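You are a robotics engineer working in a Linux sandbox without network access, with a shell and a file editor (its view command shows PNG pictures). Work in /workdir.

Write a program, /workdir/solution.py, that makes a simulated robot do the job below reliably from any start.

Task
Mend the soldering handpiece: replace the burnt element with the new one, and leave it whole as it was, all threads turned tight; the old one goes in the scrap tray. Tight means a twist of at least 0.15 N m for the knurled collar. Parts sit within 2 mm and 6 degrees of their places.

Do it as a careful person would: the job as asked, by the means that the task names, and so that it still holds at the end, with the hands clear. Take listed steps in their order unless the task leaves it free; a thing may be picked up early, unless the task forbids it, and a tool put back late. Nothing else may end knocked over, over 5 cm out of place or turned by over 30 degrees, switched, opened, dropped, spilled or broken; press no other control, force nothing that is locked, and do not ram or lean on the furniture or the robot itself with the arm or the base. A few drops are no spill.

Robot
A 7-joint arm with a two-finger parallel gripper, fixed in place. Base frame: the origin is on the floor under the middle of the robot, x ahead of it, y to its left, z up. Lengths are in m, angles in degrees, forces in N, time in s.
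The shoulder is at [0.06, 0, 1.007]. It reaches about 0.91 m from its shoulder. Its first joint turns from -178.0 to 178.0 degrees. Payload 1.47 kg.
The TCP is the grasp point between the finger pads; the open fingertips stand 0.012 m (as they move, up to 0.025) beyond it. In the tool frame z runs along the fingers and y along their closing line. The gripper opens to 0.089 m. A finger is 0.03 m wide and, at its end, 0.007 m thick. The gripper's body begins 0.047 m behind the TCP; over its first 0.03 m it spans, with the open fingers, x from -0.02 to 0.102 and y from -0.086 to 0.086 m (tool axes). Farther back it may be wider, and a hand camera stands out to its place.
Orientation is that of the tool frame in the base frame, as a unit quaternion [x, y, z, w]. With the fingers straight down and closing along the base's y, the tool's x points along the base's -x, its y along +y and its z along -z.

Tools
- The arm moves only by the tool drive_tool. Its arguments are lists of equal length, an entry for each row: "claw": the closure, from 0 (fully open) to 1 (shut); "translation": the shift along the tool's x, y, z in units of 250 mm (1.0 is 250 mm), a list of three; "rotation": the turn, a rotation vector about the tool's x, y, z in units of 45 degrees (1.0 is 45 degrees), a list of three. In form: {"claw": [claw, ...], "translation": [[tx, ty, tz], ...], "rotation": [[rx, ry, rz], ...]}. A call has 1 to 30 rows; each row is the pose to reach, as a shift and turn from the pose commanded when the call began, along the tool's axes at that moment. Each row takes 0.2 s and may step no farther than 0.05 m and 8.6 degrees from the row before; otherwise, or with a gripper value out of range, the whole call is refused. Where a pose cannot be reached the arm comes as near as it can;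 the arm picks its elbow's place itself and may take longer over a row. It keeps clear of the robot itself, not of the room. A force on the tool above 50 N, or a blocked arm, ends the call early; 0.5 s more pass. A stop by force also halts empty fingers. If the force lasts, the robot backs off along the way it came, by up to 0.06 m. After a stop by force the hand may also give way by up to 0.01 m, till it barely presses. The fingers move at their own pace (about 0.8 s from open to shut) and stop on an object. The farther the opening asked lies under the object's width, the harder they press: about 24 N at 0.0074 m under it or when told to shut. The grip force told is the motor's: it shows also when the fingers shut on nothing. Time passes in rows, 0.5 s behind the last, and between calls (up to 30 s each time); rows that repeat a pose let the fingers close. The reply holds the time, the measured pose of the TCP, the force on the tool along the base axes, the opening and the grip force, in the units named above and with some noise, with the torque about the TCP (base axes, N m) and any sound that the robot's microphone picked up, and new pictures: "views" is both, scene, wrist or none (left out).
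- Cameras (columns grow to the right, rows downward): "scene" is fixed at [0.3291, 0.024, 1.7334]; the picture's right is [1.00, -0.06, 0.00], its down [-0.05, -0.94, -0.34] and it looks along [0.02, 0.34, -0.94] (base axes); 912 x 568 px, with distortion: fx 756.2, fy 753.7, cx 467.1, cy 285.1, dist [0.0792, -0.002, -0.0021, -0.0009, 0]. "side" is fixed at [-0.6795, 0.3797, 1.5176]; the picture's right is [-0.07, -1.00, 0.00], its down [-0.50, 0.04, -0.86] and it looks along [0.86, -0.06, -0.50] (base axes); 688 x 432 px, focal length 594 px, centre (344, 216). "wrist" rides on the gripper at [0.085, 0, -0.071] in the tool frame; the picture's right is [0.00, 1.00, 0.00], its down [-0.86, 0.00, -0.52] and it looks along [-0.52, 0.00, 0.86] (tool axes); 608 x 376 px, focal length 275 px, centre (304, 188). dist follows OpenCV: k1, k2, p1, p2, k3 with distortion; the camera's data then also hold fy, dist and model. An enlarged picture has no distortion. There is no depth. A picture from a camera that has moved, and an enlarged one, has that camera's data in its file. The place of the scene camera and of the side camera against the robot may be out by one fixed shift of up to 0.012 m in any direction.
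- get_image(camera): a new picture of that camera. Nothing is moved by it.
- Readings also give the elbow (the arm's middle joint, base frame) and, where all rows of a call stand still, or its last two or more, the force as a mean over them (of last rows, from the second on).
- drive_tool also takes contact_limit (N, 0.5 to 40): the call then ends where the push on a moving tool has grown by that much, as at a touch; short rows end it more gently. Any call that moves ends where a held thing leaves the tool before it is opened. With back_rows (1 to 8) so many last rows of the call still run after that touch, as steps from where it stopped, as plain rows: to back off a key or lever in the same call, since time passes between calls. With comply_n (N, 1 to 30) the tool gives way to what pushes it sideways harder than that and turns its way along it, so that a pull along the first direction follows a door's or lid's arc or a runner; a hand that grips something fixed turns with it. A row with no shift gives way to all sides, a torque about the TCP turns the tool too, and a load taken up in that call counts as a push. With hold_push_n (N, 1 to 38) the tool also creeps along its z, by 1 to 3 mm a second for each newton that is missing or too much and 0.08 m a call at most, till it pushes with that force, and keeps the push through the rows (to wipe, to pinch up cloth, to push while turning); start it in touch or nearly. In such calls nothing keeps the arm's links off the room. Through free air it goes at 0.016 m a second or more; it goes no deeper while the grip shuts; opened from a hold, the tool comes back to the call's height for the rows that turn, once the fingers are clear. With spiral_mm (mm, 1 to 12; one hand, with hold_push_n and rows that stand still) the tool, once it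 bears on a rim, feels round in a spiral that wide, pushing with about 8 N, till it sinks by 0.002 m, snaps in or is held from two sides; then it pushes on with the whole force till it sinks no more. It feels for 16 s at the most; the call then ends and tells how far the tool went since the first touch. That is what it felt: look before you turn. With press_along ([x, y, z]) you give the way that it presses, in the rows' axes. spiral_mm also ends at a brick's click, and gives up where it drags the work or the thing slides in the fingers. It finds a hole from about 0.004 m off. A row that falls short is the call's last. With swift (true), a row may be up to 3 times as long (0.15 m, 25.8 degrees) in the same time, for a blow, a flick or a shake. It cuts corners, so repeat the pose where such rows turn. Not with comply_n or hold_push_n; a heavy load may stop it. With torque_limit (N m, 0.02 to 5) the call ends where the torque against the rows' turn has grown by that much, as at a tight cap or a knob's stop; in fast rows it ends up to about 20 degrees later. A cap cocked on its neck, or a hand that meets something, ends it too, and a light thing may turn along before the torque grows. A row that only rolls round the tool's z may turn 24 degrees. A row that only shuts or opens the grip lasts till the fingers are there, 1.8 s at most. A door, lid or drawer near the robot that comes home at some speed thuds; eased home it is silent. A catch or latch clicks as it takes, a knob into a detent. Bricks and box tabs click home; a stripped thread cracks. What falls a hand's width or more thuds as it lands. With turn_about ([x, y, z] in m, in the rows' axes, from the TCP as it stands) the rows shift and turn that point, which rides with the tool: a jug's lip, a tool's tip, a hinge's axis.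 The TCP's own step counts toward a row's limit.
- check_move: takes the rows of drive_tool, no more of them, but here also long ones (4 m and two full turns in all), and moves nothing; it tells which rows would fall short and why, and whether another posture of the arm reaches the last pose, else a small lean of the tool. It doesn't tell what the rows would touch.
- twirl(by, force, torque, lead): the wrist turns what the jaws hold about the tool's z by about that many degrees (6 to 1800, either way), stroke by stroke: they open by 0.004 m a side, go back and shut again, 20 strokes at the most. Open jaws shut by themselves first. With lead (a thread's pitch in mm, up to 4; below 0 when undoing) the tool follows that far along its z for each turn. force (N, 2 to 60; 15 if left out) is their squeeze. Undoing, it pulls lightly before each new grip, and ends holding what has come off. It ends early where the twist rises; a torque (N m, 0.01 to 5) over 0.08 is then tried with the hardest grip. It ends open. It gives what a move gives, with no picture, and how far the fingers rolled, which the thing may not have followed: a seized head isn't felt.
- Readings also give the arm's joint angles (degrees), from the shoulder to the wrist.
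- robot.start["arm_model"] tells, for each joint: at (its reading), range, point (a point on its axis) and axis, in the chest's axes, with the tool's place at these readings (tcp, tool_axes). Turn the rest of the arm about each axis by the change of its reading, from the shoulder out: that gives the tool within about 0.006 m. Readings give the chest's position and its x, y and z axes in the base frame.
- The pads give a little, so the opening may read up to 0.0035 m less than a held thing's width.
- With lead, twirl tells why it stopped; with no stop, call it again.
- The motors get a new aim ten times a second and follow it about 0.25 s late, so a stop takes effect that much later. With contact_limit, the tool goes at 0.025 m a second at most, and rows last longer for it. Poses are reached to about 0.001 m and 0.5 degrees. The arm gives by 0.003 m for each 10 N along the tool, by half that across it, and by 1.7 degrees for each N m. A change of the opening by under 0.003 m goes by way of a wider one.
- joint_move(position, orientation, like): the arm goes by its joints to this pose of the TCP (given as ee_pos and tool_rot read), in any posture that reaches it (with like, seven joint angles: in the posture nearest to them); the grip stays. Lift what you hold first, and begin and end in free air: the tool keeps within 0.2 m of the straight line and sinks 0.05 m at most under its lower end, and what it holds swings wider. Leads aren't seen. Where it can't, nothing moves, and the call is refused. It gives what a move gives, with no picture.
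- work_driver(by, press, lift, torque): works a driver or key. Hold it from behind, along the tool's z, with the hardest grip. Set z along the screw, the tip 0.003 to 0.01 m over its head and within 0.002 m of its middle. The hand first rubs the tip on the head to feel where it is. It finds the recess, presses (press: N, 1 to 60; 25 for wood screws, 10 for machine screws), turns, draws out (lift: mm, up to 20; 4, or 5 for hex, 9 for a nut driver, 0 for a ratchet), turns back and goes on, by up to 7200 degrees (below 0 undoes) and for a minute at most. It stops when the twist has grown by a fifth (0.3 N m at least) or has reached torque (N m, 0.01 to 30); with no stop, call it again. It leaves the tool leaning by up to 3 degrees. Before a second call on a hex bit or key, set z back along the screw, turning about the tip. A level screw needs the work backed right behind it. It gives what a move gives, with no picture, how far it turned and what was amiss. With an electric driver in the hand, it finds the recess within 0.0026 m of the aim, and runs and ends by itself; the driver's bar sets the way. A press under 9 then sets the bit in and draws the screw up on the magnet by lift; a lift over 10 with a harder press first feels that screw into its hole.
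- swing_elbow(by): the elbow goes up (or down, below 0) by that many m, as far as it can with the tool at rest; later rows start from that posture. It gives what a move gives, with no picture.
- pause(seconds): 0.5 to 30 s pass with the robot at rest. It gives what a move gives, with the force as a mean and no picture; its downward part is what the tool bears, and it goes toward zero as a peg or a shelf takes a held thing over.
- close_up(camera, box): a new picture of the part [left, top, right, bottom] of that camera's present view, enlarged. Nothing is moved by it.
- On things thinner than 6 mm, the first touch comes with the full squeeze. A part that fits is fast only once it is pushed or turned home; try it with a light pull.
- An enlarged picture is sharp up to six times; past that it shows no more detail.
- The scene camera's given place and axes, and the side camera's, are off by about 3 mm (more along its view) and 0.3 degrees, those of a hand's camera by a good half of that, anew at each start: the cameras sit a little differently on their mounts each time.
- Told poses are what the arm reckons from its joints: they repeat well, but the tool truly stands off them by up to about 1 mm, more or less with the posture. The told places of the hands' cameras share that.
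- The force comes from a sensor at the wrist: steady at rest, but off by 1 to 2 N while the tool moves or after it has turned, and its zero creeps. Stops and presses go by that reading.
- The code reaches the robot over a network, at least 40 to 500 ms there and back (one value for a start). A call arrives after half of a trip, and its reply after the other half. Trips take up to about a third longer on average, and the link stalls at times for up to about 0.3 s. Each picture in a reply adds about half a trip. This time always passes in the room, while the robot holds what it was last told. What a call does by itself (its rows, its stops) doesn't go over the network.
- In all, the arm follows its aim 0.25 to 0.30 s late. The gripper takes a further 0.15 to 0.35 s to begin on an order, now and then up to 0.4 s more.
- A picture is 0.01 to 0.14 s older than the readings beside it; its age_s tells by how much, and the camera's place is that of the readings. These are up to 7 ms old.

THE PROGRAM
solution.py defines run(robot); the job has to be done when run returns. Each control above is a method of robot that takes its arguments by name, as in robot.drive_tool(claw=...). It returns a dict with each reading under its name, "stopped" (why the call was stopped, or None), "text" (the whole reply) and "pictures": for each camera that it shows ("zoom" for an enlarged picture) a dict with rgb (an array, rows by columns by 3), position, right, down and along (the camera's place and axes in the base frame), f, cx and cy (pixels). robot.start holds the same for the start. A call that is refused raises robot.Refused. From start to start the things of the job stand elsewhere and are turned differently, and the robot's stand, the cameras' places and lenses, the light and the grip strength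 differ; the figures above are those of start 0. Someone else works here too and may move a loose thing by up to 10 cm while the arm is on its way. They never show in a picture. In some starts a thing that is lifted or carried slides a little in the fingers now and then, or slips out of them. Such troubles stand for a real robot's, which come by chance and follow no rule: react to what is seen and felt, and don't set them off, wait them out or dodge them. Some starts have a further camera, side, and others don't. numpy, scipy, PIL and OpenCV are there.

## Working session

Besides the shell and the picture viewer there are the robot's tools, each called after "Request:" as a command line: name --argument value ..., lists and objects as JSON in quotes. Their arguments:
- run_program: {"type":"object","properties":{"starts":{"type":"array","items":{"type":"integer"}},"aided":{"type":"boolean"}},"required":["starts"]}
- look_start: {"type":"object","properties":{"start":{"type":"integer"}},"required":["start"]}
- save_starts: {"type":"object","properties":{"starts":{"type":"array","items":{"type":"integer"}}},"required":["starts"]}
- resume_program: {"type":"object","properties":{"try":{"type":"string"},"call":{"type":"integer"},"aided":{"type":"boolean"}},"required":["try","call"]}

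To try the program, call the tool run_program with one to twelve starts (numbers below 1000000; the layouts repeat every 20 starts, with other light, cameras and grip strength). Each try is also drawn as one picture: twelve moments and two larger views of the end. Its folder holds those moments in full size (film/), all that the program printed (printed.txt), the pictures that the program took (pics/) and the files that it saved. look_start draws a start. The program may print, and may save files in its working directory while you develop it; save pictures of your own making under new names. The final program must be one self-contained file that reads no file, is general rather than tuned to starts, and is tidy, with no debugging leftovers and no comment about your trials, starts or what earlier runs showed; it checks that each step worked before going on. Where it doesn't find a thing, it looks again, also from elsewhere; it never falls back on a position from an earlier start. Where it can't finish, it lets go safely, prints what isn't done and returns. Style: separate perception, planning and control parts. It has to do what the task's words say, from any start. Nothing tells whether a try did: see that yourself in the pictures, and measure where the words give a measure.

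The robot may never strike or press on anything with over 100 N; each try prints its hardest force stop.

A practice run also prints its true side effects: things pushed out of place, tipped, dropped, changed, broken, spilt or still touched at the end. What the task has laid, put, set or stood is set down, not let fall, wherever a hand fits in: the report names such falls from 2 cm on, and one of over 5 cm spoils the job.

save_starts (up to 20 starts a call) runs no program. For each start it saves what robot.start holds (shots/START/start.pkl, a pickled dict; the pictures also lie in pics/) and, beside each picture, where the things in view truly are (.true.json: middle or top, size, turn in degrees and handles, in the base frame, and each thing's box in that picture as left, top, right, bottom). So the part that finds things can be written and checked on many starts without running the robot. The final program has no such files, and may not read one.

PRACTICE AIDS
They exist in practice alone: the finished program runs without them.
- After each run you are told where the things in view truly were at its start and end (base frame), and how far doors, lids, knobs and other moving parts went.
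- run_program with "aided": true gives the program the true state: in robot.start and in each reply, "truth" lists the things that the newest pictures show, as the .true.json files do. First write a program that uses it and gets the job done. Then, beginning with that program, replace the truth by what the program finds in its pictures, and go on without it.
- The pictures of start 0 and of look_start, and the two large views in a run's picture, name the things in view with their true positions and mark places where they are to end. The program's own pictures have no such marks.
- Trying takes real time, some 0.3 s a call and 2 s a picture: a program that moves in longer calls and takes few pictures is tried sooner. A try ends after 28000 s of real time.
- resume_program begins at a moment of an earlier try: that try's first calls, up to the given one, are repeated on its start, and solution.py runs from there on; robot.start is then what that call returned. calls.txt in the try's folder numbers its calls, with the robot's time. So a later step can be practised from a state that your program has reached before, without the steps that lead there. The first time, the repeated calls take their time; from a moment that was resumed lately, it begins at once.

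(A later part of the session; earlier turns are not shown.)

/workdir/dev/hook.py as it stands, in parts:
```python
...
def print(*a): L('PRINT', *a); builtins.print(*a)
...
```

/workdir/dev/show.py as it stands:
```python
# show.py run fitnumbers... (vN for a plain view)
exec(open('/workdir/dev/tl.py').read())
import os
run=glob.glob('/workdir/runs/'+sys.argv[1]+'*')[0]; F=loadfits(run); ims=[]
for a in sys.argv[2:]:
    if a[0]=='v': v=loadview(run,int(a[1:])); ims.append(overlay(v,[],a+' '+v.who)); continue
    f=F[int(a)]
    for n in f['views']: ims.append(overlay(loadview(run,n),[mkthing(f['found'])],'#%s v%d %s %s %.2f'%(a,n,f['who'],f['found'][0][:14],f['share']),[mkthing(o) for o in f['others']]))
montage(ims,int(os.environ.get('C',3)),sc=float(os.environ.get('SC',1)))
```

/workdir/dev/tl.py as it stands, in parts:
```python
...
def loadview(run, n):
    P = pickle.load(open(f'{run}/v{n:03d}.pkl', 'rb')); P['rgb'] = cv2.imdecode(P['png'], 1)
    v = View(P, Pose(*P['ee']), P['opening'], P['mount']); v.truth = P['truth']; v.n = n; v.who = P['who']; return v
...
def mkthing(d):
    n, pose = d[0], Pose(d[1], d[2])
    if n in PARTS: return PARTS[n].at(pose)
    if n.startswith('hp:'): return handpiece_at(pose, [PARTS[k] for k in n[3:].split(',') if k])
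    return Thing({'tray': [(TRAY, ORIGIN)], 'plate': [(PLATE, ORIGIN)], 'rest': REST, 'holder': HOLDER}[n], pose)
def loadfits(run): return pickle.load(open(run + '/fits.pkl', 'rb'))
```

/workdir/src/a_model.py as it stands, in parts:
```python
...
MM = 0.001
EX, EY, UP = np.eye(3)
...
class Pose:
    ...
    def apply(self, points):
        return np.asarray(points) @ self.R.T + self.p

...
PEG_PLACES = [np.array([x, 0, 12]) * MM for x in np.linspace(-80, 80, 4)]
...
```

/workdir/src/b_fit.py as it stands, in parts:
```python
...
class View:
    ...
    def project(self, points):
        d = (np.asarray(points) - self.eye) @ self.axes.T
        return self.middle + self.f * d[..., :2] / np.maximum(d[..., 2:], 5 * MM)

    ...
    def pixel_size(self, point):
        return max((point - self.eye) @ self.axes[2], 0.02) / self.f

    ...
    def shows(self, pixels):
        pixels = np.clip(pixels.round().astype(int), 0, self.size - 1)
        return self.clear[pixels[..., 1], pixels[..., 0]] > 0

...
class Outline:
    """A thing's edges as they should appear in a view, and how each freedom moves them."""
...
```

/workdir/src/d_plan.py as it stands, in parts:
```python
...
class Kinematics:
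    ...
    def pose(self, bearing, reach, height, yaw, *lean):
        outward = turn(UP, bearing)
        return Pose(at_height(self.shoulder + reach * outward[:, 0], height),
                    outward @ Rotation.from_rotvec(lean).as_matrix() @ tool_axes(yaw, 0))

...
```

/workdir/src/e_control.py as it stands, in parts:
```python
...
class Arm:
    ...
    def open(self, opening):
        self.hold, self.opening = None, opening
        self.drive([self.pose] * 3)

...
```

View /workdir/m.png

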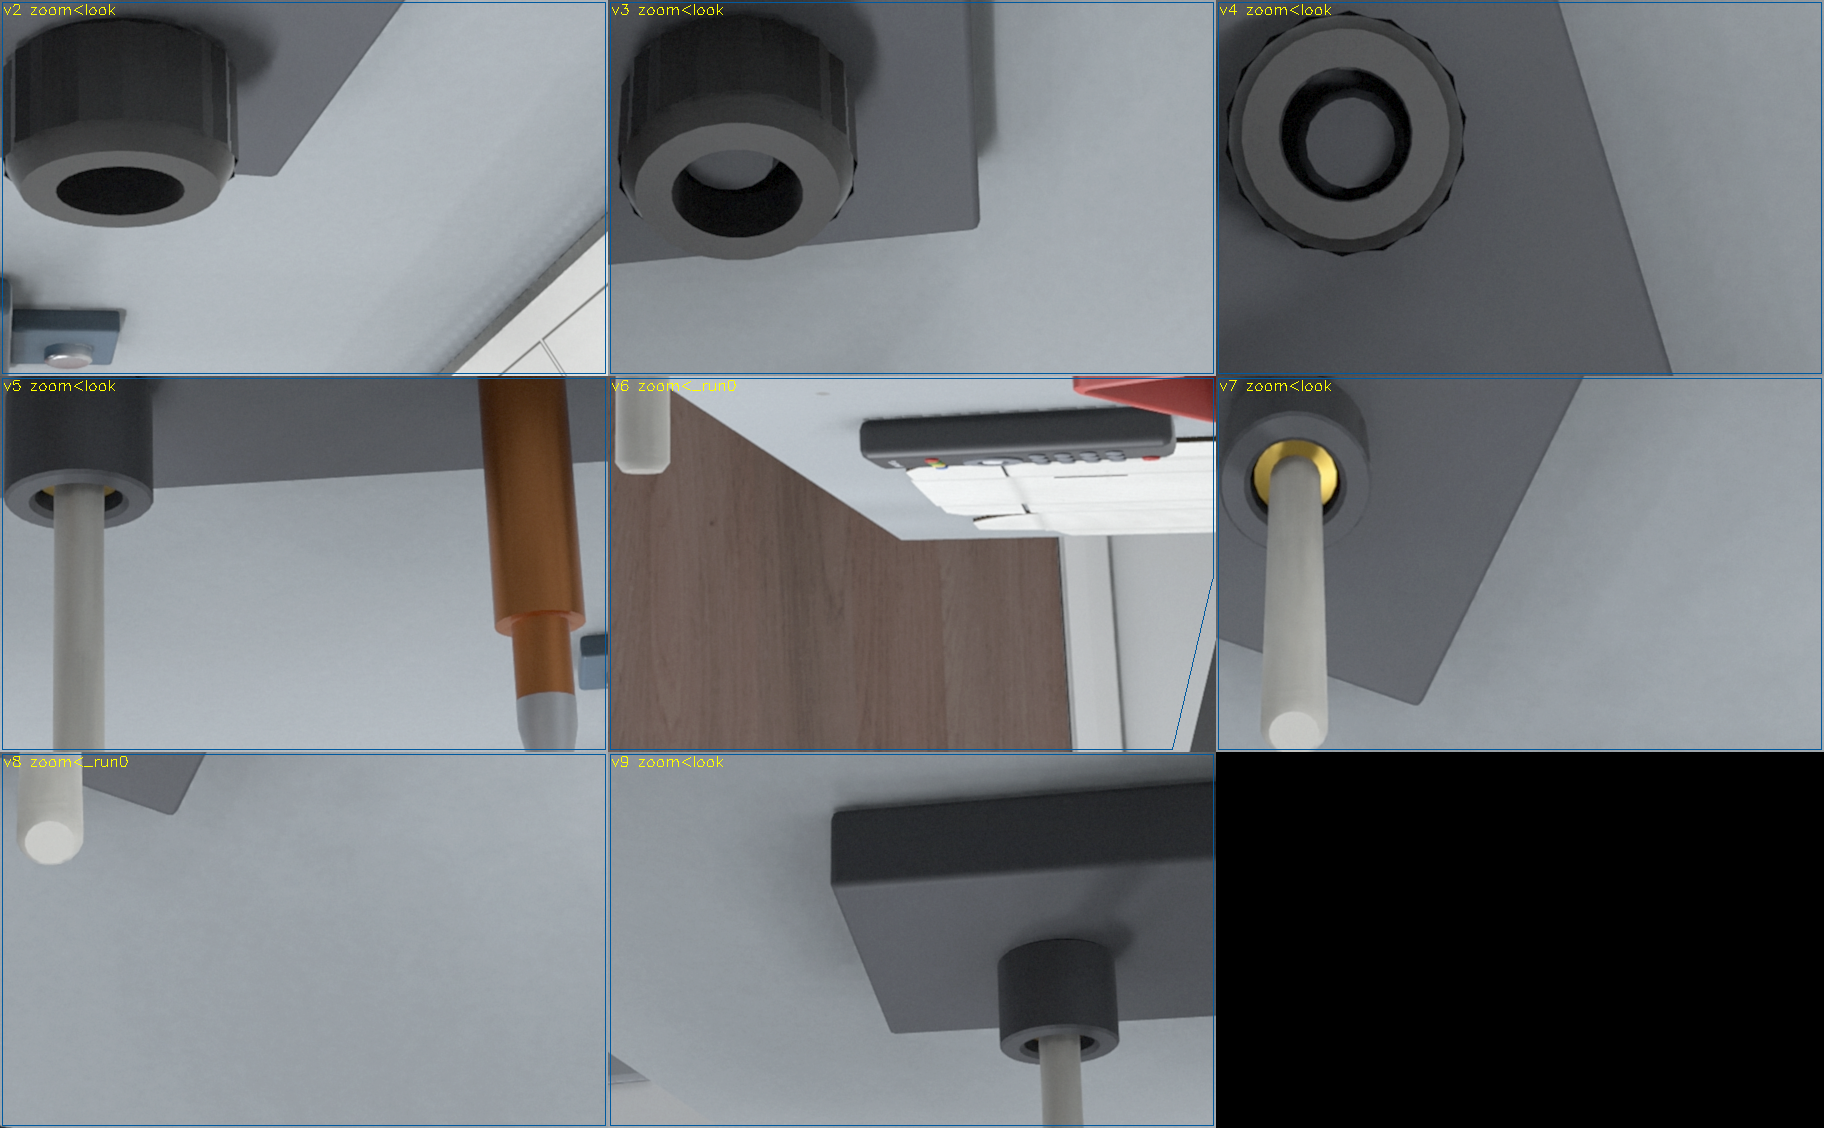

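```bash
cd /workdir; cat > dev/t5.py <<'EOF'
exec(open('/workdir/dev/tl.py').read())
from scipy.optimize import least_squares
run='/workdir/runs/013_start0'
V={n:loadview(run,n) for n in range(2,10)}
print({k:(t['centre'],t.get('size')) for k,t in V[2].truth.items()})
a=np.linspace(0,2*np.pi,360)
def ext(v,c,z,r):
    P=v.project(np.column_stack([c[0]+r*np.cos(a),c[1]+r*np.sin(a),np.full(360,z)])*MM); return np.array([P[:,0].min(),P[:,0].max(),P[:,1].min(),P[:,1].max()])
obs={'top':{2:[20,221,150,227],3:[27,232,123,260],4:[27,234,28,239]},'in':{2:[57,184,167,214],3:[64,195,149,237],4:[65,196,67,200]},
 'foot':{2:[None,None,18,None],3:[None,None,15,None]},'ch':{2:[7,234,118,None],3:[14,245,92,None],4:[13,246,15,252]},'peg':{4:[90,177,97,188],3:[None,None,None,190]},'poly':{4:[10,250,12,256],2:[3,238,None,None],3:[9,250,None,None]}}
def res(x):
    c=x[:2]; R=dict(top=(x[2],x[3]),**{'in':(x[2],x[4])},foot=(x[5],13.3),ch=(x[6],x[7]),peg=(x[8],x[9]),poly=(x[6],x[10])); o=[]
    for k,d in obs.items():
        for n,e in d.items():
            E=ext(V[n],c,*R[k]); o+=[E[i]-e[i] for i in range(4) if e[i] is not None]
    return np.array(o)
r=least_squares(res,[359,501,768,12,7.7,752,765,13.3,762,6,14]); print(r.x, r.fun)
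EOF
python3 dev/t5.py
```

```text
Traceback (most recent call last):
  File "/workdir/dev/t5.py", line 5, in <module>
    print({k:(t['centre'],t.get('size')) for k,t in V[2].truth.items()})
              ~^^^^^^^^^^
KeyError: 'centre'
```

```bash
cd /workdir; sed -i "s/t\['centre'\],t.get/t.get('centre'),t.get/" dev/t5.py; python3 dev/t5.py
```

```text
{'copper soldering bit': ([0.274, 0.435, 0.78], [0.01, 0.01, 0.056]), 'steel barrel': ([0.316, 0.469, 0.785], [0.018, 0.018, 0.066]), 'new element': ([0.232, 0.402, 0.787], [0.009, 0.009, 0.07]), 'knurled collar': ([0.359, 0.502, 0.76], [0.028, 0.028, 0.016]), 'burnt element': ([0.428, 0.371, 0.875], [0.009, 0.009, 0.07]), 'scrap': (None, [0.084, 0.124]), 'black peg rest': ([0.295, 0.452, 0.756], [0.06, 0.22, 0.032]), 'leaflet': ([0.636, 0.479, 0.873], [0.42, 0.193, 0.265]), 'scrap tray': ([0.523, 0.28, 0.754], [0.09, 0.13, 0.028])}
[359.86 501.1  767.07  11.96   7.58 751.41 764.01  13.62 761.61   5.24  14.09] [ 2.59  2.53  0.08  0.52  1.95  1.91 -0.68  0.22  1.27  1.68  5.3   4.44  2.45  2.73 -1.33  0.67  2.53  1.38  0.76  0.06  1.22  1.73  5.38  5.61 -0.06  0.07  1.88  3.07  0.57  1.71  2.32 -0.48  2.75
  2.4   5.32  4.03 -2.05 -0.64 -2.43 -3.85 -0.04  1.74  2.41  4.17  4.    1.93  3.01  2.7   1.33]
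```

```bash
cd /workdir; cat >> dev/t5.py <<'EOF'
m0=V[2].mount.copy()
def res2(x):
    for v in V.values(): v.mount=m0+x[11:]*MM
    return np.append(res(x[:11]),x[11:]*1)
r=least_squares(res2,[359,501,768,12,7.7,752,765,13.3,762,6,14,0,0,0]); print(r.x, r.fun)
EOF
python3 dev/t5.py | tail -3; grep -A6 CAL runs/011_start0/log.txt runs/011_start23/log.txt | cut -c1-200
```

```text
  2.4   5.32  4.03 -2.05 -0.64 -2.43 -3.85 -0.04  1.74  2.41  4.17  4.    1.93  3.01  2.7   1.33]
[360.02 500.98 767.26  11.95   7.57 751.59 764.18  13.61 761.79   5.23  14.08  -0.25   0.31  -0.06] [ 0.19 -0.11  0.06  0.41  0.02 -0.16 -0.58  0.22 -0.07  0.47  1.93  1.27  0.02  0.14 -1.37  0.58  0.58 -0.66  0.84  0.08 -0.09  0.5   2.05  2.4  -0.07  0.09 -0.48  0.41  0.47 -0.17  0.25 -0.46  1.44
  1.2   2.01  0.9  -3.28 -1.88 -5.61 -7.02 -0.12  0.43  1.22  0.85  0.88 -0.43  0.36  0.82 -0.75 -0.25  0.31 -0.06]
runs/011_start0/log.txt:[21 43s] CAL [428.96 370.91 852.14] mount [-0.4   1.5   1.19]
runs/011_start0/log.txt-[21 43s]    resid [ 0.23  0.03 -0.22]
runs/011_start0/log.txt-[21 43s]    resid [ 0.44 -0.12 -0.9 ]
runs/011_start0/log.txt-[21 43s]    resid [-0.62 -0.66  1.73]
runs/011_start0/log.txt-[21 43s]    resid [0.03 0.27 0.17]
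runs/011_start0/log.txt-[21 43s]    resid [-0.1   0.46 -0.99]
runs/011_start0/log.txt-[22 49s]    travel<overviews 25 tip [247.2 329.7 997.5] F [0.0, 0.5, 0.0] Mz -0.03 w 0.0887 q [ 58 -40   5 151  -6  46  22] 
--
runs/011_start23/log.txt:[19 39s] CAL [463.66 547.69 852.06] mount [ 1.83  0.96 -0.98]
runs/011_start23/log.txt-[19 39s]    resid [-0.01  0.71 -2.47]
runs/011_start23/log.txt-[19 39s]    resid [ 0.02 -0.27  0.92]
runs/011_start23/log.txt-[19 39s]    resid [ 0.08 -0.11  0.52]
runs/011_start23/log.txt-[19 39s]    resid [-0.08 -0.25  0.45]
runs/011_start23/log.txt-[19 39s]    resid [-0.04 -0.23  0.96]
runs/011_start23/log.txt-[20 46s]    travel<overviews 25 tip [289.5 479.7 996.3] F [-1.1, 0.9, -1.0] Mz -0.09 w 0.0887 q [ 46  -9  20 126  -4  37  15] 
```

```bash
cd /workdir; grep FIT runs/011_start0/log.txt | cut -c1-220 | sed -n 8,70p
```

```text
[19 38s] FIT#7 measure_handpiece<survey hp:burnt element,soldering bit,barrel,collar [13] share 0.87 at [429.47 372.31 741.31] moved [ 2.14 -0.11  1.29] 0.0deg tilt 0.0  0.8s
[21 43s] FIT#8 measure_handpiece<survey hp:burnt element,soldering bit,barrel,collar [14] share 0.78 at [430.78 369.78 741.99] moved [ 3.44 -2.63  1.97] 0.0deg tilt 0.0  0.6s
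[27 56s] FIT#9 find_loose_things<survey holder [15, 16, 17] share 0.42 at [428.96 370.91 740.14] moved [0. 0. 0.] 0.0deg tilt 0.0  0.4s
[27 56s] FIT#10 find_tray<clearest tray [15] share 0.94 at [521.37 281.32 740.14] moved [6.12 0.43 0.  ] 0.4deg tilt 0.0  0.0s
[27 56s] FIT#11 find_tray<clearest tray [16] share 0.94 at [521.81 279.09 740.14] moved [0.55 0.39 0.  ] 0.4deg tilt 0.0  0.1s
[27 56s] FIT#12 find_tray<clearest tray [17] share 0.91 at [521.88 280.62 740.14] moved [ 1.8  -0.89  0.  ] 0.6deg tilt 0.0  0.1s
[27 56s] FIT#13 find_plate<clearest plate [15] share 0.98 at [295.96 450.87 740.14] moved [3.99 3.26 0.  ] 0.7deg tilt 0.0  0.1s
[27 56s] FIT#14 find_plate<clearest plate [15] share 0.92 at [316.63 467.22 740.14] moved [-7.34 -6.38  0.  ] 0.6deg tilt 0.0  0.1s
[27 56s] FIT#15 find_plate<clearest plate [16] share 0.96 at [295.95 450.62 740.14] moved [-0.09  7.13  0.  ] 0.7deg tilt 0.0  0.1s
[27 56s] FIT#16 find_plate<clearest plate [16] share 0.36 at [642.4   84.53 740.14] moved [10.36 -0.96  0.  ] 1.7deg tilt 0.0  0.1s
[27 56s] FIT#17 find_plate<clearest plate [17] share 0.97 at [296.54 450.63 740.14] moved [-2.25  2.37  0.  ] 0.7deg tilt 0.0  0.1s
[27 56s] FIT#18 find_plate<clearest plate [17] share 0.47 at [649.84  78.59 740.14] moved [ 13.05 -11.67   0.  ] 1.3deg tilt 0.0  0.1s
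[31 70s] FIT#19 identify<find_on_post new element [18, 19] share 0.87 at [233.1  401.94 751.65] moved [-0.47  0.9  -0.49] 0.3deg tilt 0.3 TRUTH err [ 1.28 -0.05 -0.36] tilt 0 0.5s
[31 70s] FIT#20 identify<find_on_post new element [18, 19] share 0.88 at [233.13 401.95 752.12] moved [ -0.47   0.91 -14.02] 0.3deg tilt 0.3 TRUTH err [ 1.29 -0.05  0.12] tilt 0 0.4s
[118 280s] FIT#21 find_plate<find_again plate [21] share 0.54 at [297.06 452.77 740.14] moved [2.61 0.03 0.  ] 0.6deg tilt 0.0  0.2s
[118 280s] FIT#22 find_plate<find_again plate [21] share 0.50 at [263.14 426.58 740.14] moved [6.7  3.83 0.  ] 0.3deg tilt 0.0  0.1s
[120 287s] FIT#23 find_plate<find_again plate [22] share 0.98 at [295.25 452.04 740.14] moved [3.66 3.27 0.  ] 0.6deg tilt 0.0  0.2s
[120 287s] FIT#24 find_plate<find_again plate [22] share 0.86 at [321.33 472.74 740.14] moved [-2.26 -2.03  0.  ] 0.5deg tilt 0.0  0.1s
[126 297s] FIT#25 sight_hold<place collar [24] share 0.89 at [356.66 501.08 779.65] moved [-0.27  0.04 -1.48] 0.4deg tilt 0.4 TRUTH err [ 1.66 -0.98 -2.35] tilt 1 0.5s
[128 297s] FIT#26 sight_post<place rest [25, 26] share 0.80 at [297.74 451.38 740.14] moved [ 2.49 -0.66  0.  ] 0.2deg tilt 0.0  0.4s
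[137 312s] FIT#27 identify<find_on_post collar [28, 29] share 0.67 at [360.86 501.49 752.25] moved [0.12 0.2  0.1 ] 3.0deg tilt 3.0 TRUTH err [ 1.68 -0.88  0.24] tilt 0 1.1s
[137 312s] FIT#28 identify<find_on_post collar [28, 29] share 0.67 at [360.78 501.51 752.19] moved [ 0.08  0.21 -9.95] 2.9deg tilt 2.9 TRUTH err [ 1.65 -0.87  0.18] tilt 0 0.8s
[142 323s] FIT#29 sight_part<pick barrel [31] share 0.92 at [430.61 370.55 852.14] moved [ 1.55 -0.3  -0.  ] 0.2deg tilt 0.2 TRUTH err [ 1.51 -0.39  0.14] tilt 0 0.6s
[150 343s] FIT#30 sight_hold<place barrel [33] share 0.83 at [319.48 467.01 787.26] moved [ 0.36 -0.62 -0.06] 0.4deg tilt 0.6 TRUTH err [ 1.55 -0.67  0.25] tilt 0 0.3s
[152 343s] FIT#31 sight_post<place rest [34, 35] share 0.67 at [297.   452.03 740.14] moved [-0.74  0.65  0.  ] 0.1deg tilt 0.0  0.6s
[162 361s] FIT#32 identify<find_on_post barrel [37, 38] share 0.90 at [317.44 468.55 752.39] moved [-0.37  0.02  0.25] 0.3deg tilt 0.3 TRUTH err [ 1.59 -0.46  0.39] tilt 0 0.7s
[162 361s] FIT#33 identify<find_on_post barrel [37, 38] share 0.90 at [317.44 468.55 752.39] moved [-0.37  0.02 -9.75] 0.3deg tilt 0.3 TRUTH err [ 1.59 -0.46  0.39] tilt 0 0.4s
[162 361s] FIT#34 identify<find_on_post barrel [37, 38] share 0.75 at [317.53 468.69 753.89] moved [ -0.22   0.37 -18.25] 0.5deg tilt 0.5 TRUTH err [ 1.74 -0.11  1.89] tilt 0 0.5s
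[167 370s] FIT#35 sight_part<pick soldering bit [40] share 0.94 at [428.96 370.89 882.14] moved [ 0.37 -0.09  0.  ] 0.8deg tilt 0.8 TRUTH err [ 1.33 -0.18  0.14] tilt 0 0.3s
[176 387s] FIT#36 sight_hold<place soldering bit [42] share 0.89 at [276.93 435.41 782.12] moved [ 0.61 -0.28 -0.32] 0.7deg tilt 0.7 TRUTH err [ 2.15 -0.35  0.11] tilt 0 0.2s
[178 387s] FIT#37 sight_post<place rest [43, 44] share 0.53 at [296.74 452.29 740.14] moved [-0.27  0.26  0.  ] 0.1deg tilt 0.0  0.6s
[185 400s] FIT#38 identify<find_on_post soldering bit [46, 47] share 0.83 at [274.16 434.02 749.7 ] moved [-1.84 -1.72 -2.43] 0.5deg tilt 0.5 TRUTH err [ 0.21 -1.19 -2.3 ] tilt 0 0.4s
[185 400s] FIT#39 identify<find_on_post soldering bit [46, 47] share 0.69 at [273.96 433.79 750.82] moved [ -1.57  -1.43 -17.33] 1.2deg tilt 1.2 TRUTH err [ 0.48 -0.89 -1.19] tilt 0 0.3s
[192 414s] FIT#40 sight_part<pick burnt element [49] share 0.76 at [429.03 371.2  840.14] moved [-0.31  0.38  0.  ] 0.6deg tilt 0.6 TRUTH err [0.65 0.29 0.14] tilt 0 0.3s
[201 433s] FIT#41 sight_hold<place burnt element [51] share 0.85 at [479.92 291.71 768.  ] moved [-7.94  2.42 -1.59] 0.5deg tilt 90.2 TRUTH err [-7.17  1.04 -2.14] tilt 89 0.2s
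[208 446s] FIT#42 identify<locate burnt element [53, 54] share 0.79 at [488.8  290.35 749.76] moved [ 8.69 -1.91 -3.84] 1.6deg tilt 91.9 TRUTH err [ 0.68 -0.37  0.57] tilt 92 0.4s
[213 453s] FIT#43 sight_part<pick new element [56] share 0.84 at [233.41 402.38 752.12] moved [-0.2  -1.16 -0.  ] 0.2deg tilt 0.2 TRUTH err [1.47 0.29 0.12] tilt 0 0.5s
[220 467s] FIT#44 sight_hold<place new element [58] share 0.94 at [430.12 370.37 869.83] moved [1.95 0.14 2.29] 1.3deg tilt 1.3 TRUTH err [ 2.88 -0.49  2.82] tilt 0 0.2s
[221 467s] FIT#45 sight_post<place hp: [59] share 0.77 at [428.69 370.57 740.14] moved [-0.27 -0.34  0.  ] 0.0deg tilt 0.0  0.3s
[231 486s] FIT#46 identify<find_on_post new element [61, 62] share 0.91 at [428.62 370.68 839.07] moved [-0.26 -0.3  -1.06] 0.2deg tilt 0.2 TRUTH err [ 0.7  -0.39 -0.93] tilt 0 0.4s
[231 486s] FIT#47 identify<find_on_post new element [61, 62] share 0.91 at [428.62 370.68 839.07] moved [ -0.26  -0.3  -13.06] 0.2deg tilt 0.2 TRUTH err [ 0.7  -0.39 -0.93] tilt 0 0.3s
[238 498s] FIT#48 sight_part<pick soldering bit [64] share 0.84 at [274.16 434.42 749.7 ] moved [-0.06  0.74  0.  ] 0.7deg tilt 0.2 TRUTH err [ 0.15 -0.46 -2.3 ] tilt 0 0.3s
[248 517s] FIT#49 sight_hold<place soldering bit [66] share 0.87 at [430.64 370.06 928.49] moved [ 1.85 -0.42  3.31] 1.3deg tilt 1.7 TRUTH err [ 2.42 -1.16  1.48] tilt 0 0.2s
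[249 517s] FIT#50 sight_post<place hp:new element [67] share 0.80 at [429.07 370.36 740.14] moved [ 0.11 -0.56  0.  ] 0.0deg tilt 0.0  0.4s
[258 536s] FIT#51 identify<find_on_post soldering bit [69, 70] share 0.94 at [428.16 370.73 881.63] moved [-0.75 -0.21 -0.51] 0.1deg tilt 0.1 TRUTH err [ 1.21 -0.29 -0.37] tilt 0 0.5s
[258 536s] FIT#52 identify<find_on_post soldering bit [69, 70] share 0.94 at [428.16 370.73 881.63] moved [ -0.75  -0.21 -14.51] 0.1deg tilt 0.1 TRUTH err [ 1.21 -0.29 -0.37] tilt 0 0.3s
[258 536s] FIT#53 identify<find_on_post soldering bit [69, 70] share 0.41 at [427.74 370.87 893.79] moved [  2.18  -0.81 -16.56] 7.1deg tilt 7.1 TRUTH err [ 4.14 -0.9  11.58] tilt 0 0.3s
[262 543s] FIT#54 sight_part<pick barrel [72] share 0.86 at [317.27 468.44 752.39] moved [-0.14 -0.04  0.  ] 0.1deg tilt 0.3 TRUTH err [ 1.45 -0.5   0.39] tilt 0 0.5s
[268 556s] FIT#55 sight_hold<place barrel [74] share 0.92 at [429.46 371.09 950.2 ] moved [ 0.52 -0.23 -0.53] 0.0deg tilt 0.1 TRUTH err [ 1.4  -0.94  0.19] tilt 0 0.3s
[269 556s] FIT#56 sight_post<place hp:new element,soldering bit [75] share 0.81 at [428.51 370.95 740.14] moved [-0.45  0.04  0.  ] 0.0deg tilt 0.0  0.4s
[278 580s] FIT#57 identify<find_on_post barrel [77, 78] share 0.90 at [427.8  370.65 851.32] moved [-1.   -0.35 -0.82] 0.3deg tilt 0.3 TRUTH err [ 0.96 -0.44 -0.68] tilt 0 0.5s
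[278 580s] FIT#58 identify<find_on_post barrel [77, 78] share 0.90 at [427.8  370.65 851.32] moved [ -1.    -0.35 -17.61] 0.3deg tilt 0.3 TRUTH err [ 0.96 -0.44 -0.68] tilt 0 0.2s
[278 580s] FIT#59 identify<find_on_post barrel [77, 78] share 0.38 at [427.9  370.64 871.2 ] moved [ -0.94  -0.39 -14.54] 0.3deg tilt 0.3 TRUTH err [ 1.02 -0.48 19.2 ] tilt 0 0.2s
[278 580s] FIT#60 identify<find_on_post barrel [77, 78] share 0.28 at [428.08 370.56 889.57] moved [ -1.04  -0.39 -12.97] 0.3deg tilt 0.3 TRUTH err [ 0.92 -0.48 37.57] tilt 0 0.3s
[278 580s] FIT#61 identify<find_on_post barrel [77, 78] share 0.17 at [428.32 370.4  909.28] moved [ -2.55  -0.08 -10.11] 3.4deg tilt 3.4 TRUTH err [-0.59 -0.16 57.23] tilt 0 0.3s
[278 580s] FIT#62 identify<find_on_post barrel [77, 78] share 0.15 at [429.46 373.38 922.17] moved [ -3.26   1.03 -14.21] 7.0deg tilt 7.0 TRUTH err [-1.3   0.95 69.92] tilt 0 0.3s
[286 599s] FIT#63 sight_part<pick collar [80] share 0.90 at [360.09 501.68 752.2 ] moved [-0.13 -0.49  0.  ] 1.0deg tilt 3.8 TRUTH err [ 0.83 -0.78  0.18] tilt 0 0.4s
[296 619s] FIT#64 sight_hold<place collar [82] share 0.82 at [428.75 371.21 948.82] moved [ 0.18  0.14 -2.29] 0.9deg tilt 1.1 TRUTH err [ 0.69 -0.65 -2.18] tilt 3 0.3s
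[297 619s] FIT#65 sight_post<place hp:new element,soldering bit,barrel [83] share 0.77 at [428.18 370.06 740.14] moved [-0.78 -0.85  0.  ] 0.0deg tilt 0.0  0.3s
[306 641s] FIT#66 identify<find_on_post collar [85, 86] share 0.71 at [428.06 370.38 849.53] moved [-0.81 -0.61 -1.61] 0.9deg tilt 0.9 TRUTH err [ 0.15 -0.7  -1.47] tilt 0 0.4s
[306 641s] FIT#67 identify<find_on_post collar [85, 86] share 0.74 at [428.15 370.38 851.39] moved [ -0.66  -0.59 -16.75] 1.1deg tilt 1.1 TRUTH err [ 0.3  -0.67  0.39] tilt 0 0.3s
[306 641s] FIT#68 identify<find_on_post collar [85, 86] share 0.44 at [428.12 369.65 868.09] moved [ -0.72  -1.43 -17.05] 1.5deg tilt 1.5 TRUTH err [ 0.24 -1.52 17.09] tilt 0 0.3s
[306 641s] FIT#69 identify<find_on_post collar [85, 86] share 0.32 at [428.4  368.61 897.65] moved [-0.53 -2.69 -4.5 ] 2.8deg tilt 2.8 TRUTH err [ 0.43 -2.78 46.64] tilt 0 0.4s
```

```bash
cd /workdir; C=3 python3 dev/show.py 011_start0 26 31 37 45 v21 v59
```

```text
(no output)
```

View /workdir/m.png

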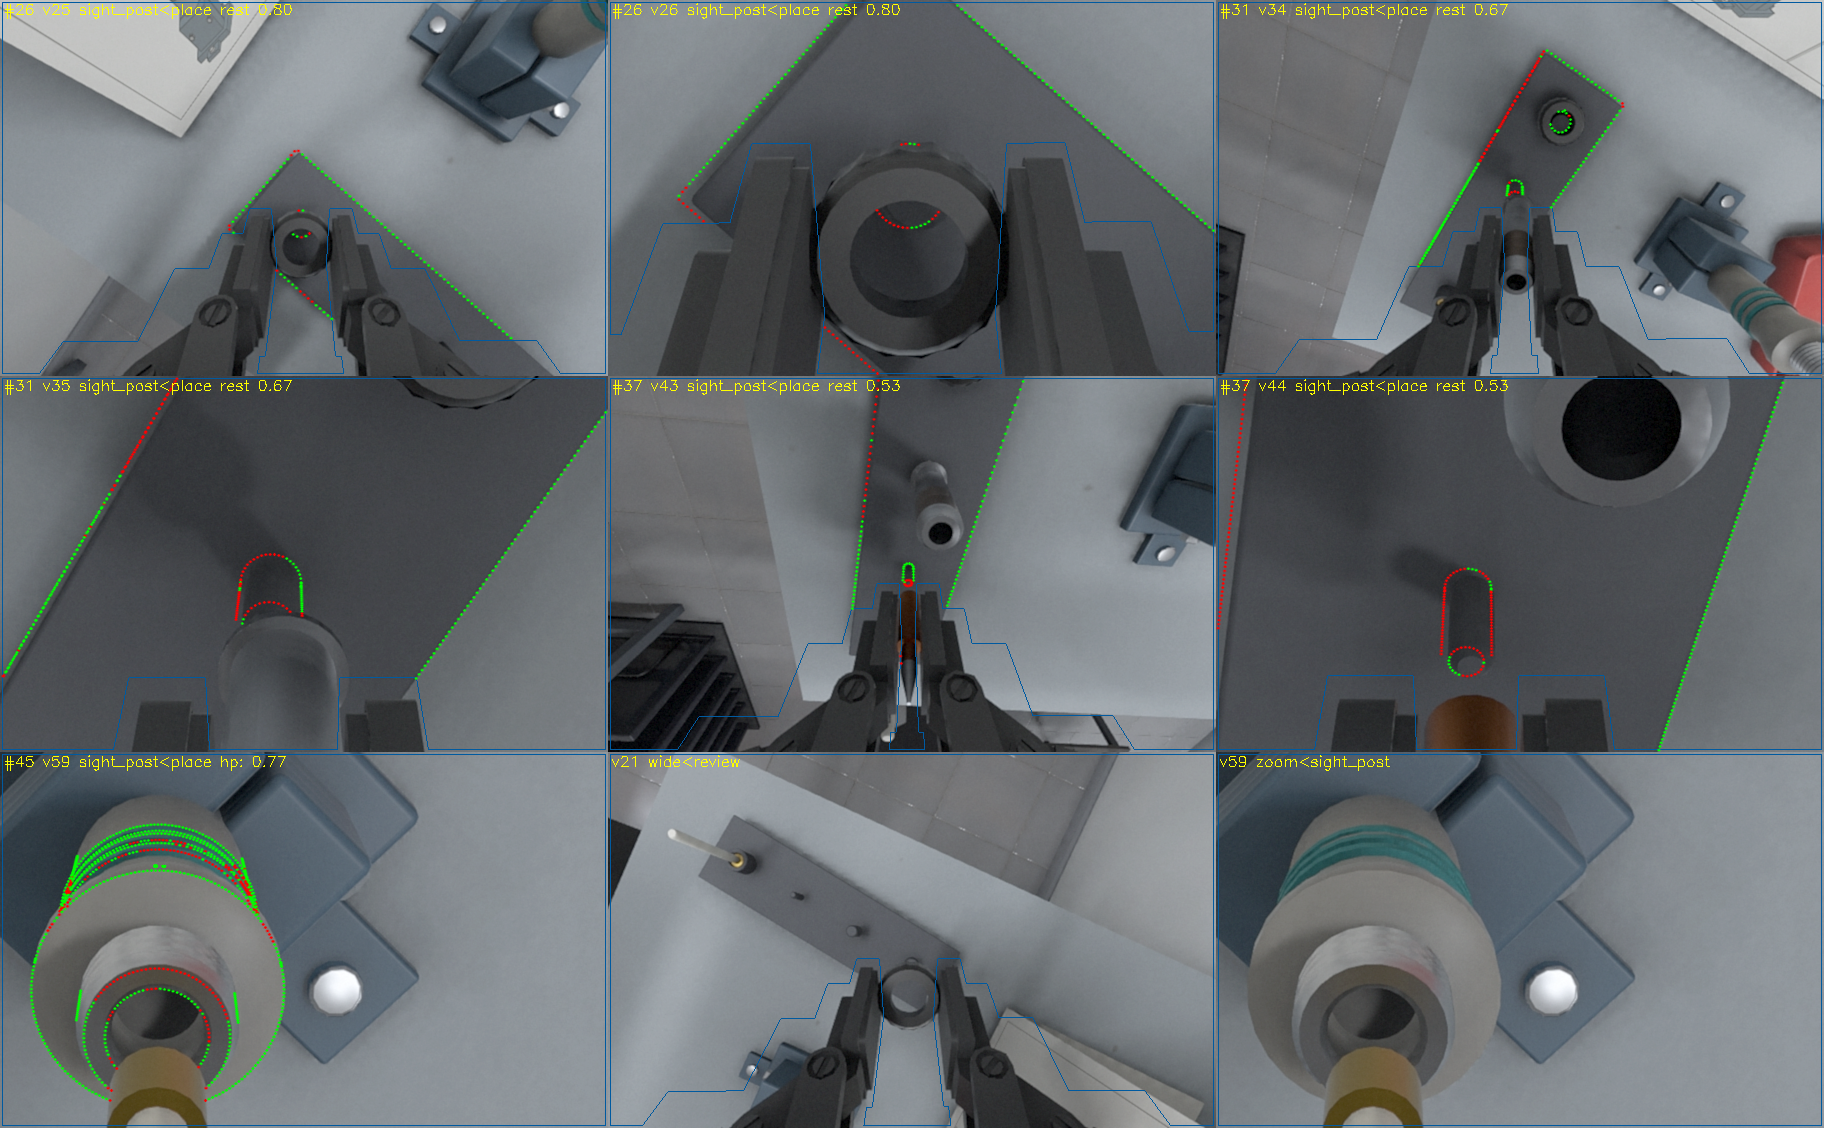

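```bash
cd /workdir; cat > dev/t6.py <<'EOF'
exec(open('/workdir/dev/tl.py').read())
ims=[]
for run,ns,fi in (('011_start0',(15,19,22,28,29),26),('011_start23',None,None)):
    run='/workdir/runs/'+run; F=loadfits(run)
    rest=mkthing([f for f in F if f['found'][0]=='rest'][0]['found'])
    n0=[f for f in F if f['found'][0]=='rest'][0]['views'][0]
    c=[]
    for n in range(8,n0+6):
        v=loadview(run,n)
        for k in (2,3):
            p=rest.pose.apply(PEG_PLACES[k]+UP*.007); u=v.project(p)
            if v.shows(u[None])[0] and (k==2 or n<n0-1): c.append((v.pixel_size(p),k,n,u,v))
    for k in (2,3):
      for s,k,n,u,v in sorted([x for x in c if x[1]==k],key=lambda x:x[0])[:2]:
        z=s/0.0001; M=np.array([[z,0,304-z*u[0]],[0,z,188-z*u[1]]])
        im=cv2.warpAffine(np.clip((v.rgb[:,:,::-1]/255.)**.7*400,0,255).astype(np.uint8),M,(608,376),flags=cv2.INTER_CUBIC)
        o=Outline(v,rest)
        for p in o.pixels: cv2.circle(im,tuple((M@[*p,1]).astype(int)),1,(0,255,0),-1)
        cv2.putText(im,'v%d peg%d'%(n,k),(3,14),0,.5,(0,255,255),1); ims.append(im[:,104:504])
cv2.imwrite('m.png',np.vstack([np.hstack(ims[:4]),np.hstack(ims[4:8])]))
EOF
python3 dev/t6.py
```

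```text
(no output)
```

View /workdir/m.png

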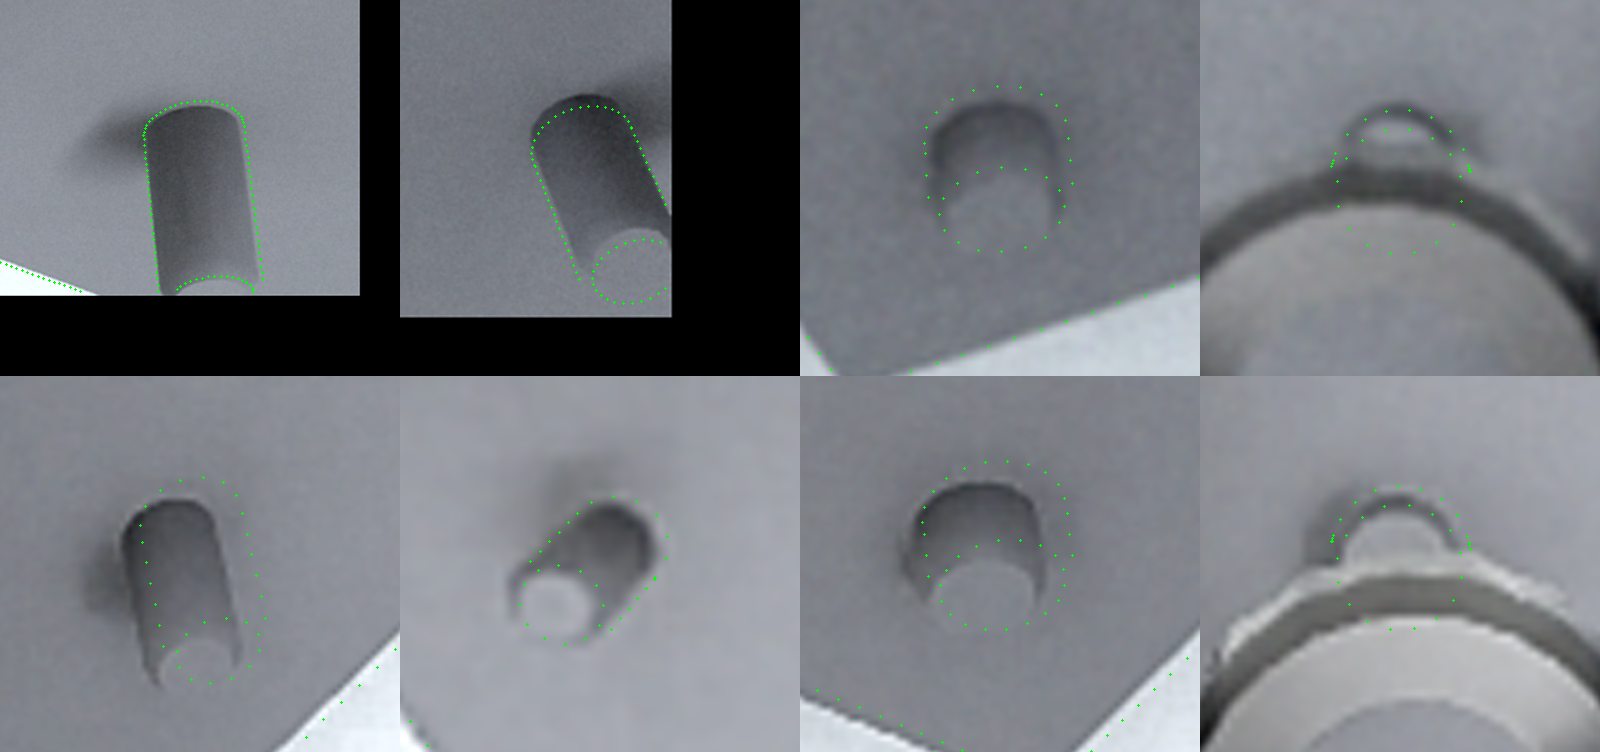

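```bash
cd /workdir; awk -F'[][ ]' '($2>=186 && $2<=205) || ($2>=213 && $2<=229)' runs/011_start0/log.txt | grep -v FIT | sed 's/ q \[[^]]*\]//' | cut -c1-260; grep -n "pick barrel" runs/011_start23/log.txt | head -1; grep -A22 "pick barrel" runs/011_start23/log.txt | head -24 | sed 's/ q \[[^]]*\]//' | cut -c1-220
```

```text
[186 402s]    open<pick 2 tip [258.6 465.6 871.3] F [0.1, -0.3, 0.0] Mz 0.01 w 0.0203 
[187 410s]    travel<approach 21 tip [429.4 371.3 929.6] F [0.3, -0.3, 0.0] Mz 0.0 w 0.0203 
[189 411s]    settle<approach 2 tip [428.3 371.4 930.8] F [0.3, -0.2, 0.0] Mz 0.0 w 0.0203 
[190 413s]    settle<approach 2 tip [429.2 370.3 929.7] F [0.2, -0.2, -0.1] Mz 0.0 w 0.0203 
[191 414s]    settle<approach 2 tip [429.4 371.2 929.9] F [0.3, -0.3, -0.2] Mz 0.0 w 0.0203 
[193 416s]    settle<reach_down 2 tip [428.3 371.3 930. ] F [0.3, -0.2, -0.3] Mz 0.0 w 0.0203 
[194 419s]    feel<reach_down 12 tip [428.3 371.7 881.7] F [0.1, 0.1, 0.3] Mz 0.02 w 0.0203 
[195 420s]    open<grip 2 tip [427.9 371.2 881.8] F [-1.5, -1.3, 0.2] Mz 0.03 w 0.0059 
[196 422s]    feel<lift 5 tip [428.4 371.3 902.4] F [0.1, 0.0, 0.0] Mz -0.01 w 0.0059  heard: pop
[196 422s] >> place burnt element scrap
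[197 429s]    travel<approach 30 tip [528.4 279.1 867.2] F [-0.1, 0.4, 0.0] Mz 0.02 w 0.0059 
[198 430s]    travel<approach 2 tip [527.9 278.6 852.4] F [-0.2, 0.3, -0.3] Mz 0.02 w 0.0059 
[200 433s]    settle<approach 7 tip [528.2 279.  769. ] F [-0.1, 0.5, -0.2] Mz 0.02 w 0.0059 
[202 436s]    feel<place 8 tip [528.3 279.5 753.6] F [0.0, -0.1, -0.1] Mz 0.0 w 0.0059 
[203 438s]    open<place 2 tip [528.4 279.5 753.7] F [-0.1, 0.1, 0.0] Mz 0.0 w 0.02 
[204 440s]    rise<place 9 tip [528.6 279.3 860.3] F [0.0, -0.1, -0.1] Mz -0.01 w 0.02 
[204 440s] >> locate burnt element 
[214 455s]    settle<reach_down 2 tip [233.7 402.8 860. ] F [0.0, -0.1, 0.0] Mz 0.02 w 0.02 
[215 459s]    feel<reach_down 17 tip [233.3 402.4 794.3] F [0.1, -0.1, 0.0] Mz 0.0 w 0.02 
[216 461s]    open<grip 2 tip [233.4 402.4 794.3] F [0.0, -0.1, -0.3] Mz 0.0 w 0.0059 
[217 463s]    feel<lift 6 tip [233.1 402.5 816.2] F [0.2, 0.0, -0.2] Mz -0.01 w 0.0059 
[217 463s] >> place new element seat
[218 467s]    travel<approach 14 tip [428.8 370.4 909.8] F [0.1, 0.0, -0.1] Mz 0.0 w 0.0059 
[222 470s]    settle<insert 2 tip [426.3 370.6 896.8] F [0.1, 0.0, 0.1] Mz 0.0 w 0.0059 
[223 472s]    feel<insert 11 tip [427.5 370.3 892. ] F [0.4, 0.1, -0.5] Mz -0.01 w 0.0059 stopped in row 5: the force on the tool changed by as much as was asked; the commanded pos
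[224 475s]    feel_for_hole<insert 10 tip [427.6 370.4 882.4] F [1.4, -0.4, 0.4] Mz -0.01 w 0.0059 stopped in row 10: it sank and bears again, or is held from two sides; the commanded pose  heard: snap stopped in row 10: it sank and bears again, or is held fro
[225 476s]    feel<insert 4 tip [427.7 370.5 882.4] F [1.2, -0.2, 0.8] Mz 0.0 w 0.0059 stopped in row 3: the force on the tool changed by as much as was asked; the commanded pos
[226 478s]    open<place 2 tip [427.7 370.5 882.5] F [0.0, 0.1, 0.0] Mz -0.01 w 0.02 
[227 480s]    rise<place 5 tip [426.9 370.8 932.7] F [0.0, 0.1, -0.1] Mz -0.01 w 0.02 
[227 480s] >> locate new element 
141:[130 282s] >> pick barrel peg
[130 282s] >> pick barrel peg
[131 286s]    open<pick 2 tip [342.9 635.3 847.9] F [1.2, -0.6, 0.8] Mz 0.06 w 0.0288 
[132 293s]    travel<approach 29 tip [463.7 548.  958.2] F [0.0, 0.1, -0.1] Mz -0.01 w 0.0288 
[134 293s] FIT#23 sight_part<pick barrel [27] share 0.89 at [464.11 546.42 852.06] moved [ 0.43 -1.17 -0.  ] 0.2deg tilt 0.2 TRUTH err [ 0.08 -0.49  0.06] tilt 0 0.7s
[135 295s]    settle<reach_down 2 tip [463.7 545.8 958.3] F [0.3, 0.3, -0.2] Mz 0.0 w 0.0288 
[136 296s]    settle<reach_down 2 tip [464.5 547.2 958.6] F [0.2, 0.2, 0.5] Mz 0.0 w 0.0288 
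[137 297s]    settle<reach_down 2 tip [463.5 545.8 957.1] F [0.0, 0.1, -0.2] Mz 0.0 w 0.0288 
[138 302s]    feel<reach_down 18 tip [465.  546.2 888.1] F [-0.1, -0.2, 0.3] Mz 0.0 w 0.0288 
[139 303s]    open<grip 2 tip [464.1 546.7 888.6] F [-1.1, 1.2, 0.1] Mz 0.02 w 0.0144 
[140 309s]    feel<lift 24 tip [464.6 547.1 982.3] F [0.2, 0.0, -0.9] Mz 0.0 w 0.014 
[140 309s] >> place barrel peg
[141 312s]    travel<approach 12 tip [367.8 582.8 879.6] F [-0.2, -0.1, -0.5] Mz 0.0 w 0.014 
[143 314s]    settle<approach 5 tip [368.5 583.  823.7] F [0.0, 0.1, -0.2] Mz 0.0 w 0.014 
[144 315s]    settle<approach 2 tip [368.3 582.9 822.6] F [0.3, -0.1, -0.3] Mz 0.01 w 0.014 
[145 316s]    settle<approach 2 tip [368.3 583.9 823.5] F [0.1, -0.2, -0.7] Mz 0.01 w 0.014 
[146 316s] FIT#24 sight_hold<place barrel [29] share 0.88 at [369.6  583.68 788.93] moved [1.35 0.41 1.55] 0.4deg tilt 0.7 TRUTH err [1.51 0.05 1.92] tilt 0 0.3s
[148 316s] FIT#25 sight_post<place rest [30, 31] share 0.86 at [363.03 557.02 740.06] moved [0.05 0.25 0.  ] 0.1deg tilt 0.0  0.5s
[149 318s]    settle<insert 2 tip [366.8 582.8 812.3] F [-0.1, -0.1, -0.4] Mz 0.0 w 0.014 
[150 319s]    settle<insert 2 tip [367.1 582.7 811. ] F [0.4, -0.2, -0.8] Mz 0.0 w 0.014 
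[151 320s]    settle<insert 2 tip [366.9 583.  811.9] F [-0.1, 0.3, -0.5] Mz -0.01 w 0.014 
[152 324s]    feel<insert 15 tip [367.2 583.5 788.7] F [0.3, 0.2, 0.3] Mz 0.01 w 0.014 stopped in row 14: the force on the tool changed by as much as was asked; the commanded po
[153 325s]    open<place 2 tip [367.1 583.5 788.7] F [0.1, 0.0, 0.2] Mz 0.02 w 0.0292 
[154 327s]    rise<place 6 tip [367.2 583.  860.2] F [0.4, 0.0, -0.1] Mz 0.01 w 0.0292 
[154 327s] >> locate barrel 
```

```bash
cd /workdir; grep -h "commanded pos" runs/*/calls.txt runs/*/printed.txt 2>/dev/null | cut -c1-420 | sed -n '1p;200p' ; grep -rh -o "the commanded pose[^'\"]*" runs/00*/*.txt | cut -c1-160 | sort | uniq -c | sort -rn | head -5; sed -n 196,198p runs/011_start0/calls.txt | cut -c1-300; cat dev/base.py | sed -n 1,60p; C=3 python3 dev/show.py 011_start23 23 24 26; cp m.png m0.png;  C=3 python3 dev/show.py 011_start0 38 56
```

```text
0 0.0887 [0.3596, 0.2602, 0.7522] [0.0, -0.1, 0.2] stopped in row 26: the force on the tool changed by as much as was asked; the commanded pose now lies on the row's line, as far along as the tool got
     70 the commanded pose now lies on the row
      3 the commanded pose is now the measured one
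196 422.3 s drive_tool
197 429.2 s drive_tool
198 430.4 s drive_tool
import math, pickle
import numpy as np, cv2
from scipy.spatial.transform import Rotation as Rot
np.set_printoptions(precision=4, suppress=True, linewidth=200)
UP = np.array([0, 0, 1.0])
def tool_frame(yaw, tilt=0.0):
    a = math.radians(yaw)
    x = np.array([math.cos(a), math.sin(a), 0]); z = np.array([0, 0, -1.0])
    R = np.column_stack([x, np.cross(z, x), z])
    return R @ Rot.from_rotvec([0, -math.radians(tilt), 0]).as_matrix()
def claw_for(w): return float(np.interp(w, [0, .0059, .0128, .0281, .04, .0448, .0619, .0887], [1, .93, .85, .68, .55, .5, .3, 0]))
TIP = np.array([0, 0, 0.025])
class Arm:
    watch = ('collar',)
    def __init__(s, robot):
        s.r = robot; s.take(robot.start); s.cp, s.cR = s.p.copy(), s.R.copy()
        s.claw = 1.0 if s.o['finger_force'] > 5 else claw_for(s.o['width'])
    def take(s, o):
        s.o = o
        s.p = np.array(o['ee_pos']); s.R = Rot.from_quat(o['tool_rot']).as_matrix()
        return o
    def rows(s, poses, **kw):
        for k in range(0, len(poses), 30):
            ch = poses[k:k + 30]
            o = s.take(s.r.drive_tool(claw=[s.claw] * len(ch), translation=[list(s.cR.T @ (p - s.cp) / .25) for p, R in ch],
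                       rotation=[list(Rot.from_matrix(s.cR.T @ R).as_rotvec() / (math.pi / 4)) for p, R in ch], **kw))
            if o['stopped'] or 'hold_push_n' in kw or 'comply_n' in kw:
                s.cp, s.cR = s.p.copy(), s.R.copy(); break
            s.cp, s.cR = ch[-1]
        return o
    def move(s, p, R=None, w=None, step=0.04, ang=8.0, hold=0, **kw):
        R = s.cR if R is None else R
        if w is not None: s.claw = claw_for(w)
        p0, R0 = s.cp, s.cR
        t = np.array(p) - p0; rv = Rot.from_matrix(R0.T @ R).as_rotvec()
        n = max(1, math.ceil(np.linalg.norm(t) / step), math.ceil(np.degrees(np.linalg.norm(rv)) / ang))
        fr = [min(1, (i + 1) / n) for i in range(n + hold)]
        o = s.rows([(p0 + t * f, R0 @ Rot.from_rotvec(rv * f).as_matrix()) for f in fr], **kw)
        if o['stopped'] and 'contact_limit' in kw:
            s.cp = p0 + t * ((s.p - p0) @ t) / (t @ t); s.cR = R
        return o
    def tip(s, X, R=None, **kw):
        R = s.cR if R is None else R
        return s.move(np.array(X) - R @ TIP, R, **kw)
    def turn(s, X, deg, dz=0, ang=8.0, **kw):
        n = math.ceil(abs(deg) / ang); X = np.array(X); ps = []
        for i in range(1, n + 1):
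            Q = Rot.from_rotvec(UP * math.radians(deg) * i / n).as_matrix()
            ps.append((X + Q @ (s.cp - X) + UP * dz * i / n, Q @ s.cR))
        return s.rows(ps, **kw)
    def grip(s, w):
        s.claw = claw_for(w)
        return s.rows([(s.cp, s.cR)] * 2)
    def say(s, tag):
        o = s.o; tip = s.p + s.R @ TIP
        extra = [l for l in o['text'].split('\n') if l.split(':')[0] not in ('time_s', 'ee_pos', 'tool_rot', 'contact_force', 'moment', 'width', 'finger_force', 'joint angles', 'elbow', 'chest position', 'chest axes', "joints allow a turn about the tool's z of")]
        print(tag, 'z %.4f' % tip[2], 'err', np.round((s.p - s.cp) * 1000, 1), 'F', o['contact_force'], 'Mz', o['moment'][2], 'w', o['width'], o['finger_force'], *[e.split('; the commanded')[0].replace('the force on the tool changed by as much as was asked','touch')[:300] for e in extra if not e.startswith('mean')])
    def pic(s, name, cam='wrist', box=None):
        o = s.r.get_image(camera=cam) if box is None else s.r.close_up(camera=cam, box=[int(round(b)) for b in box])
        P = list(o['pictures'].values())[0]
```

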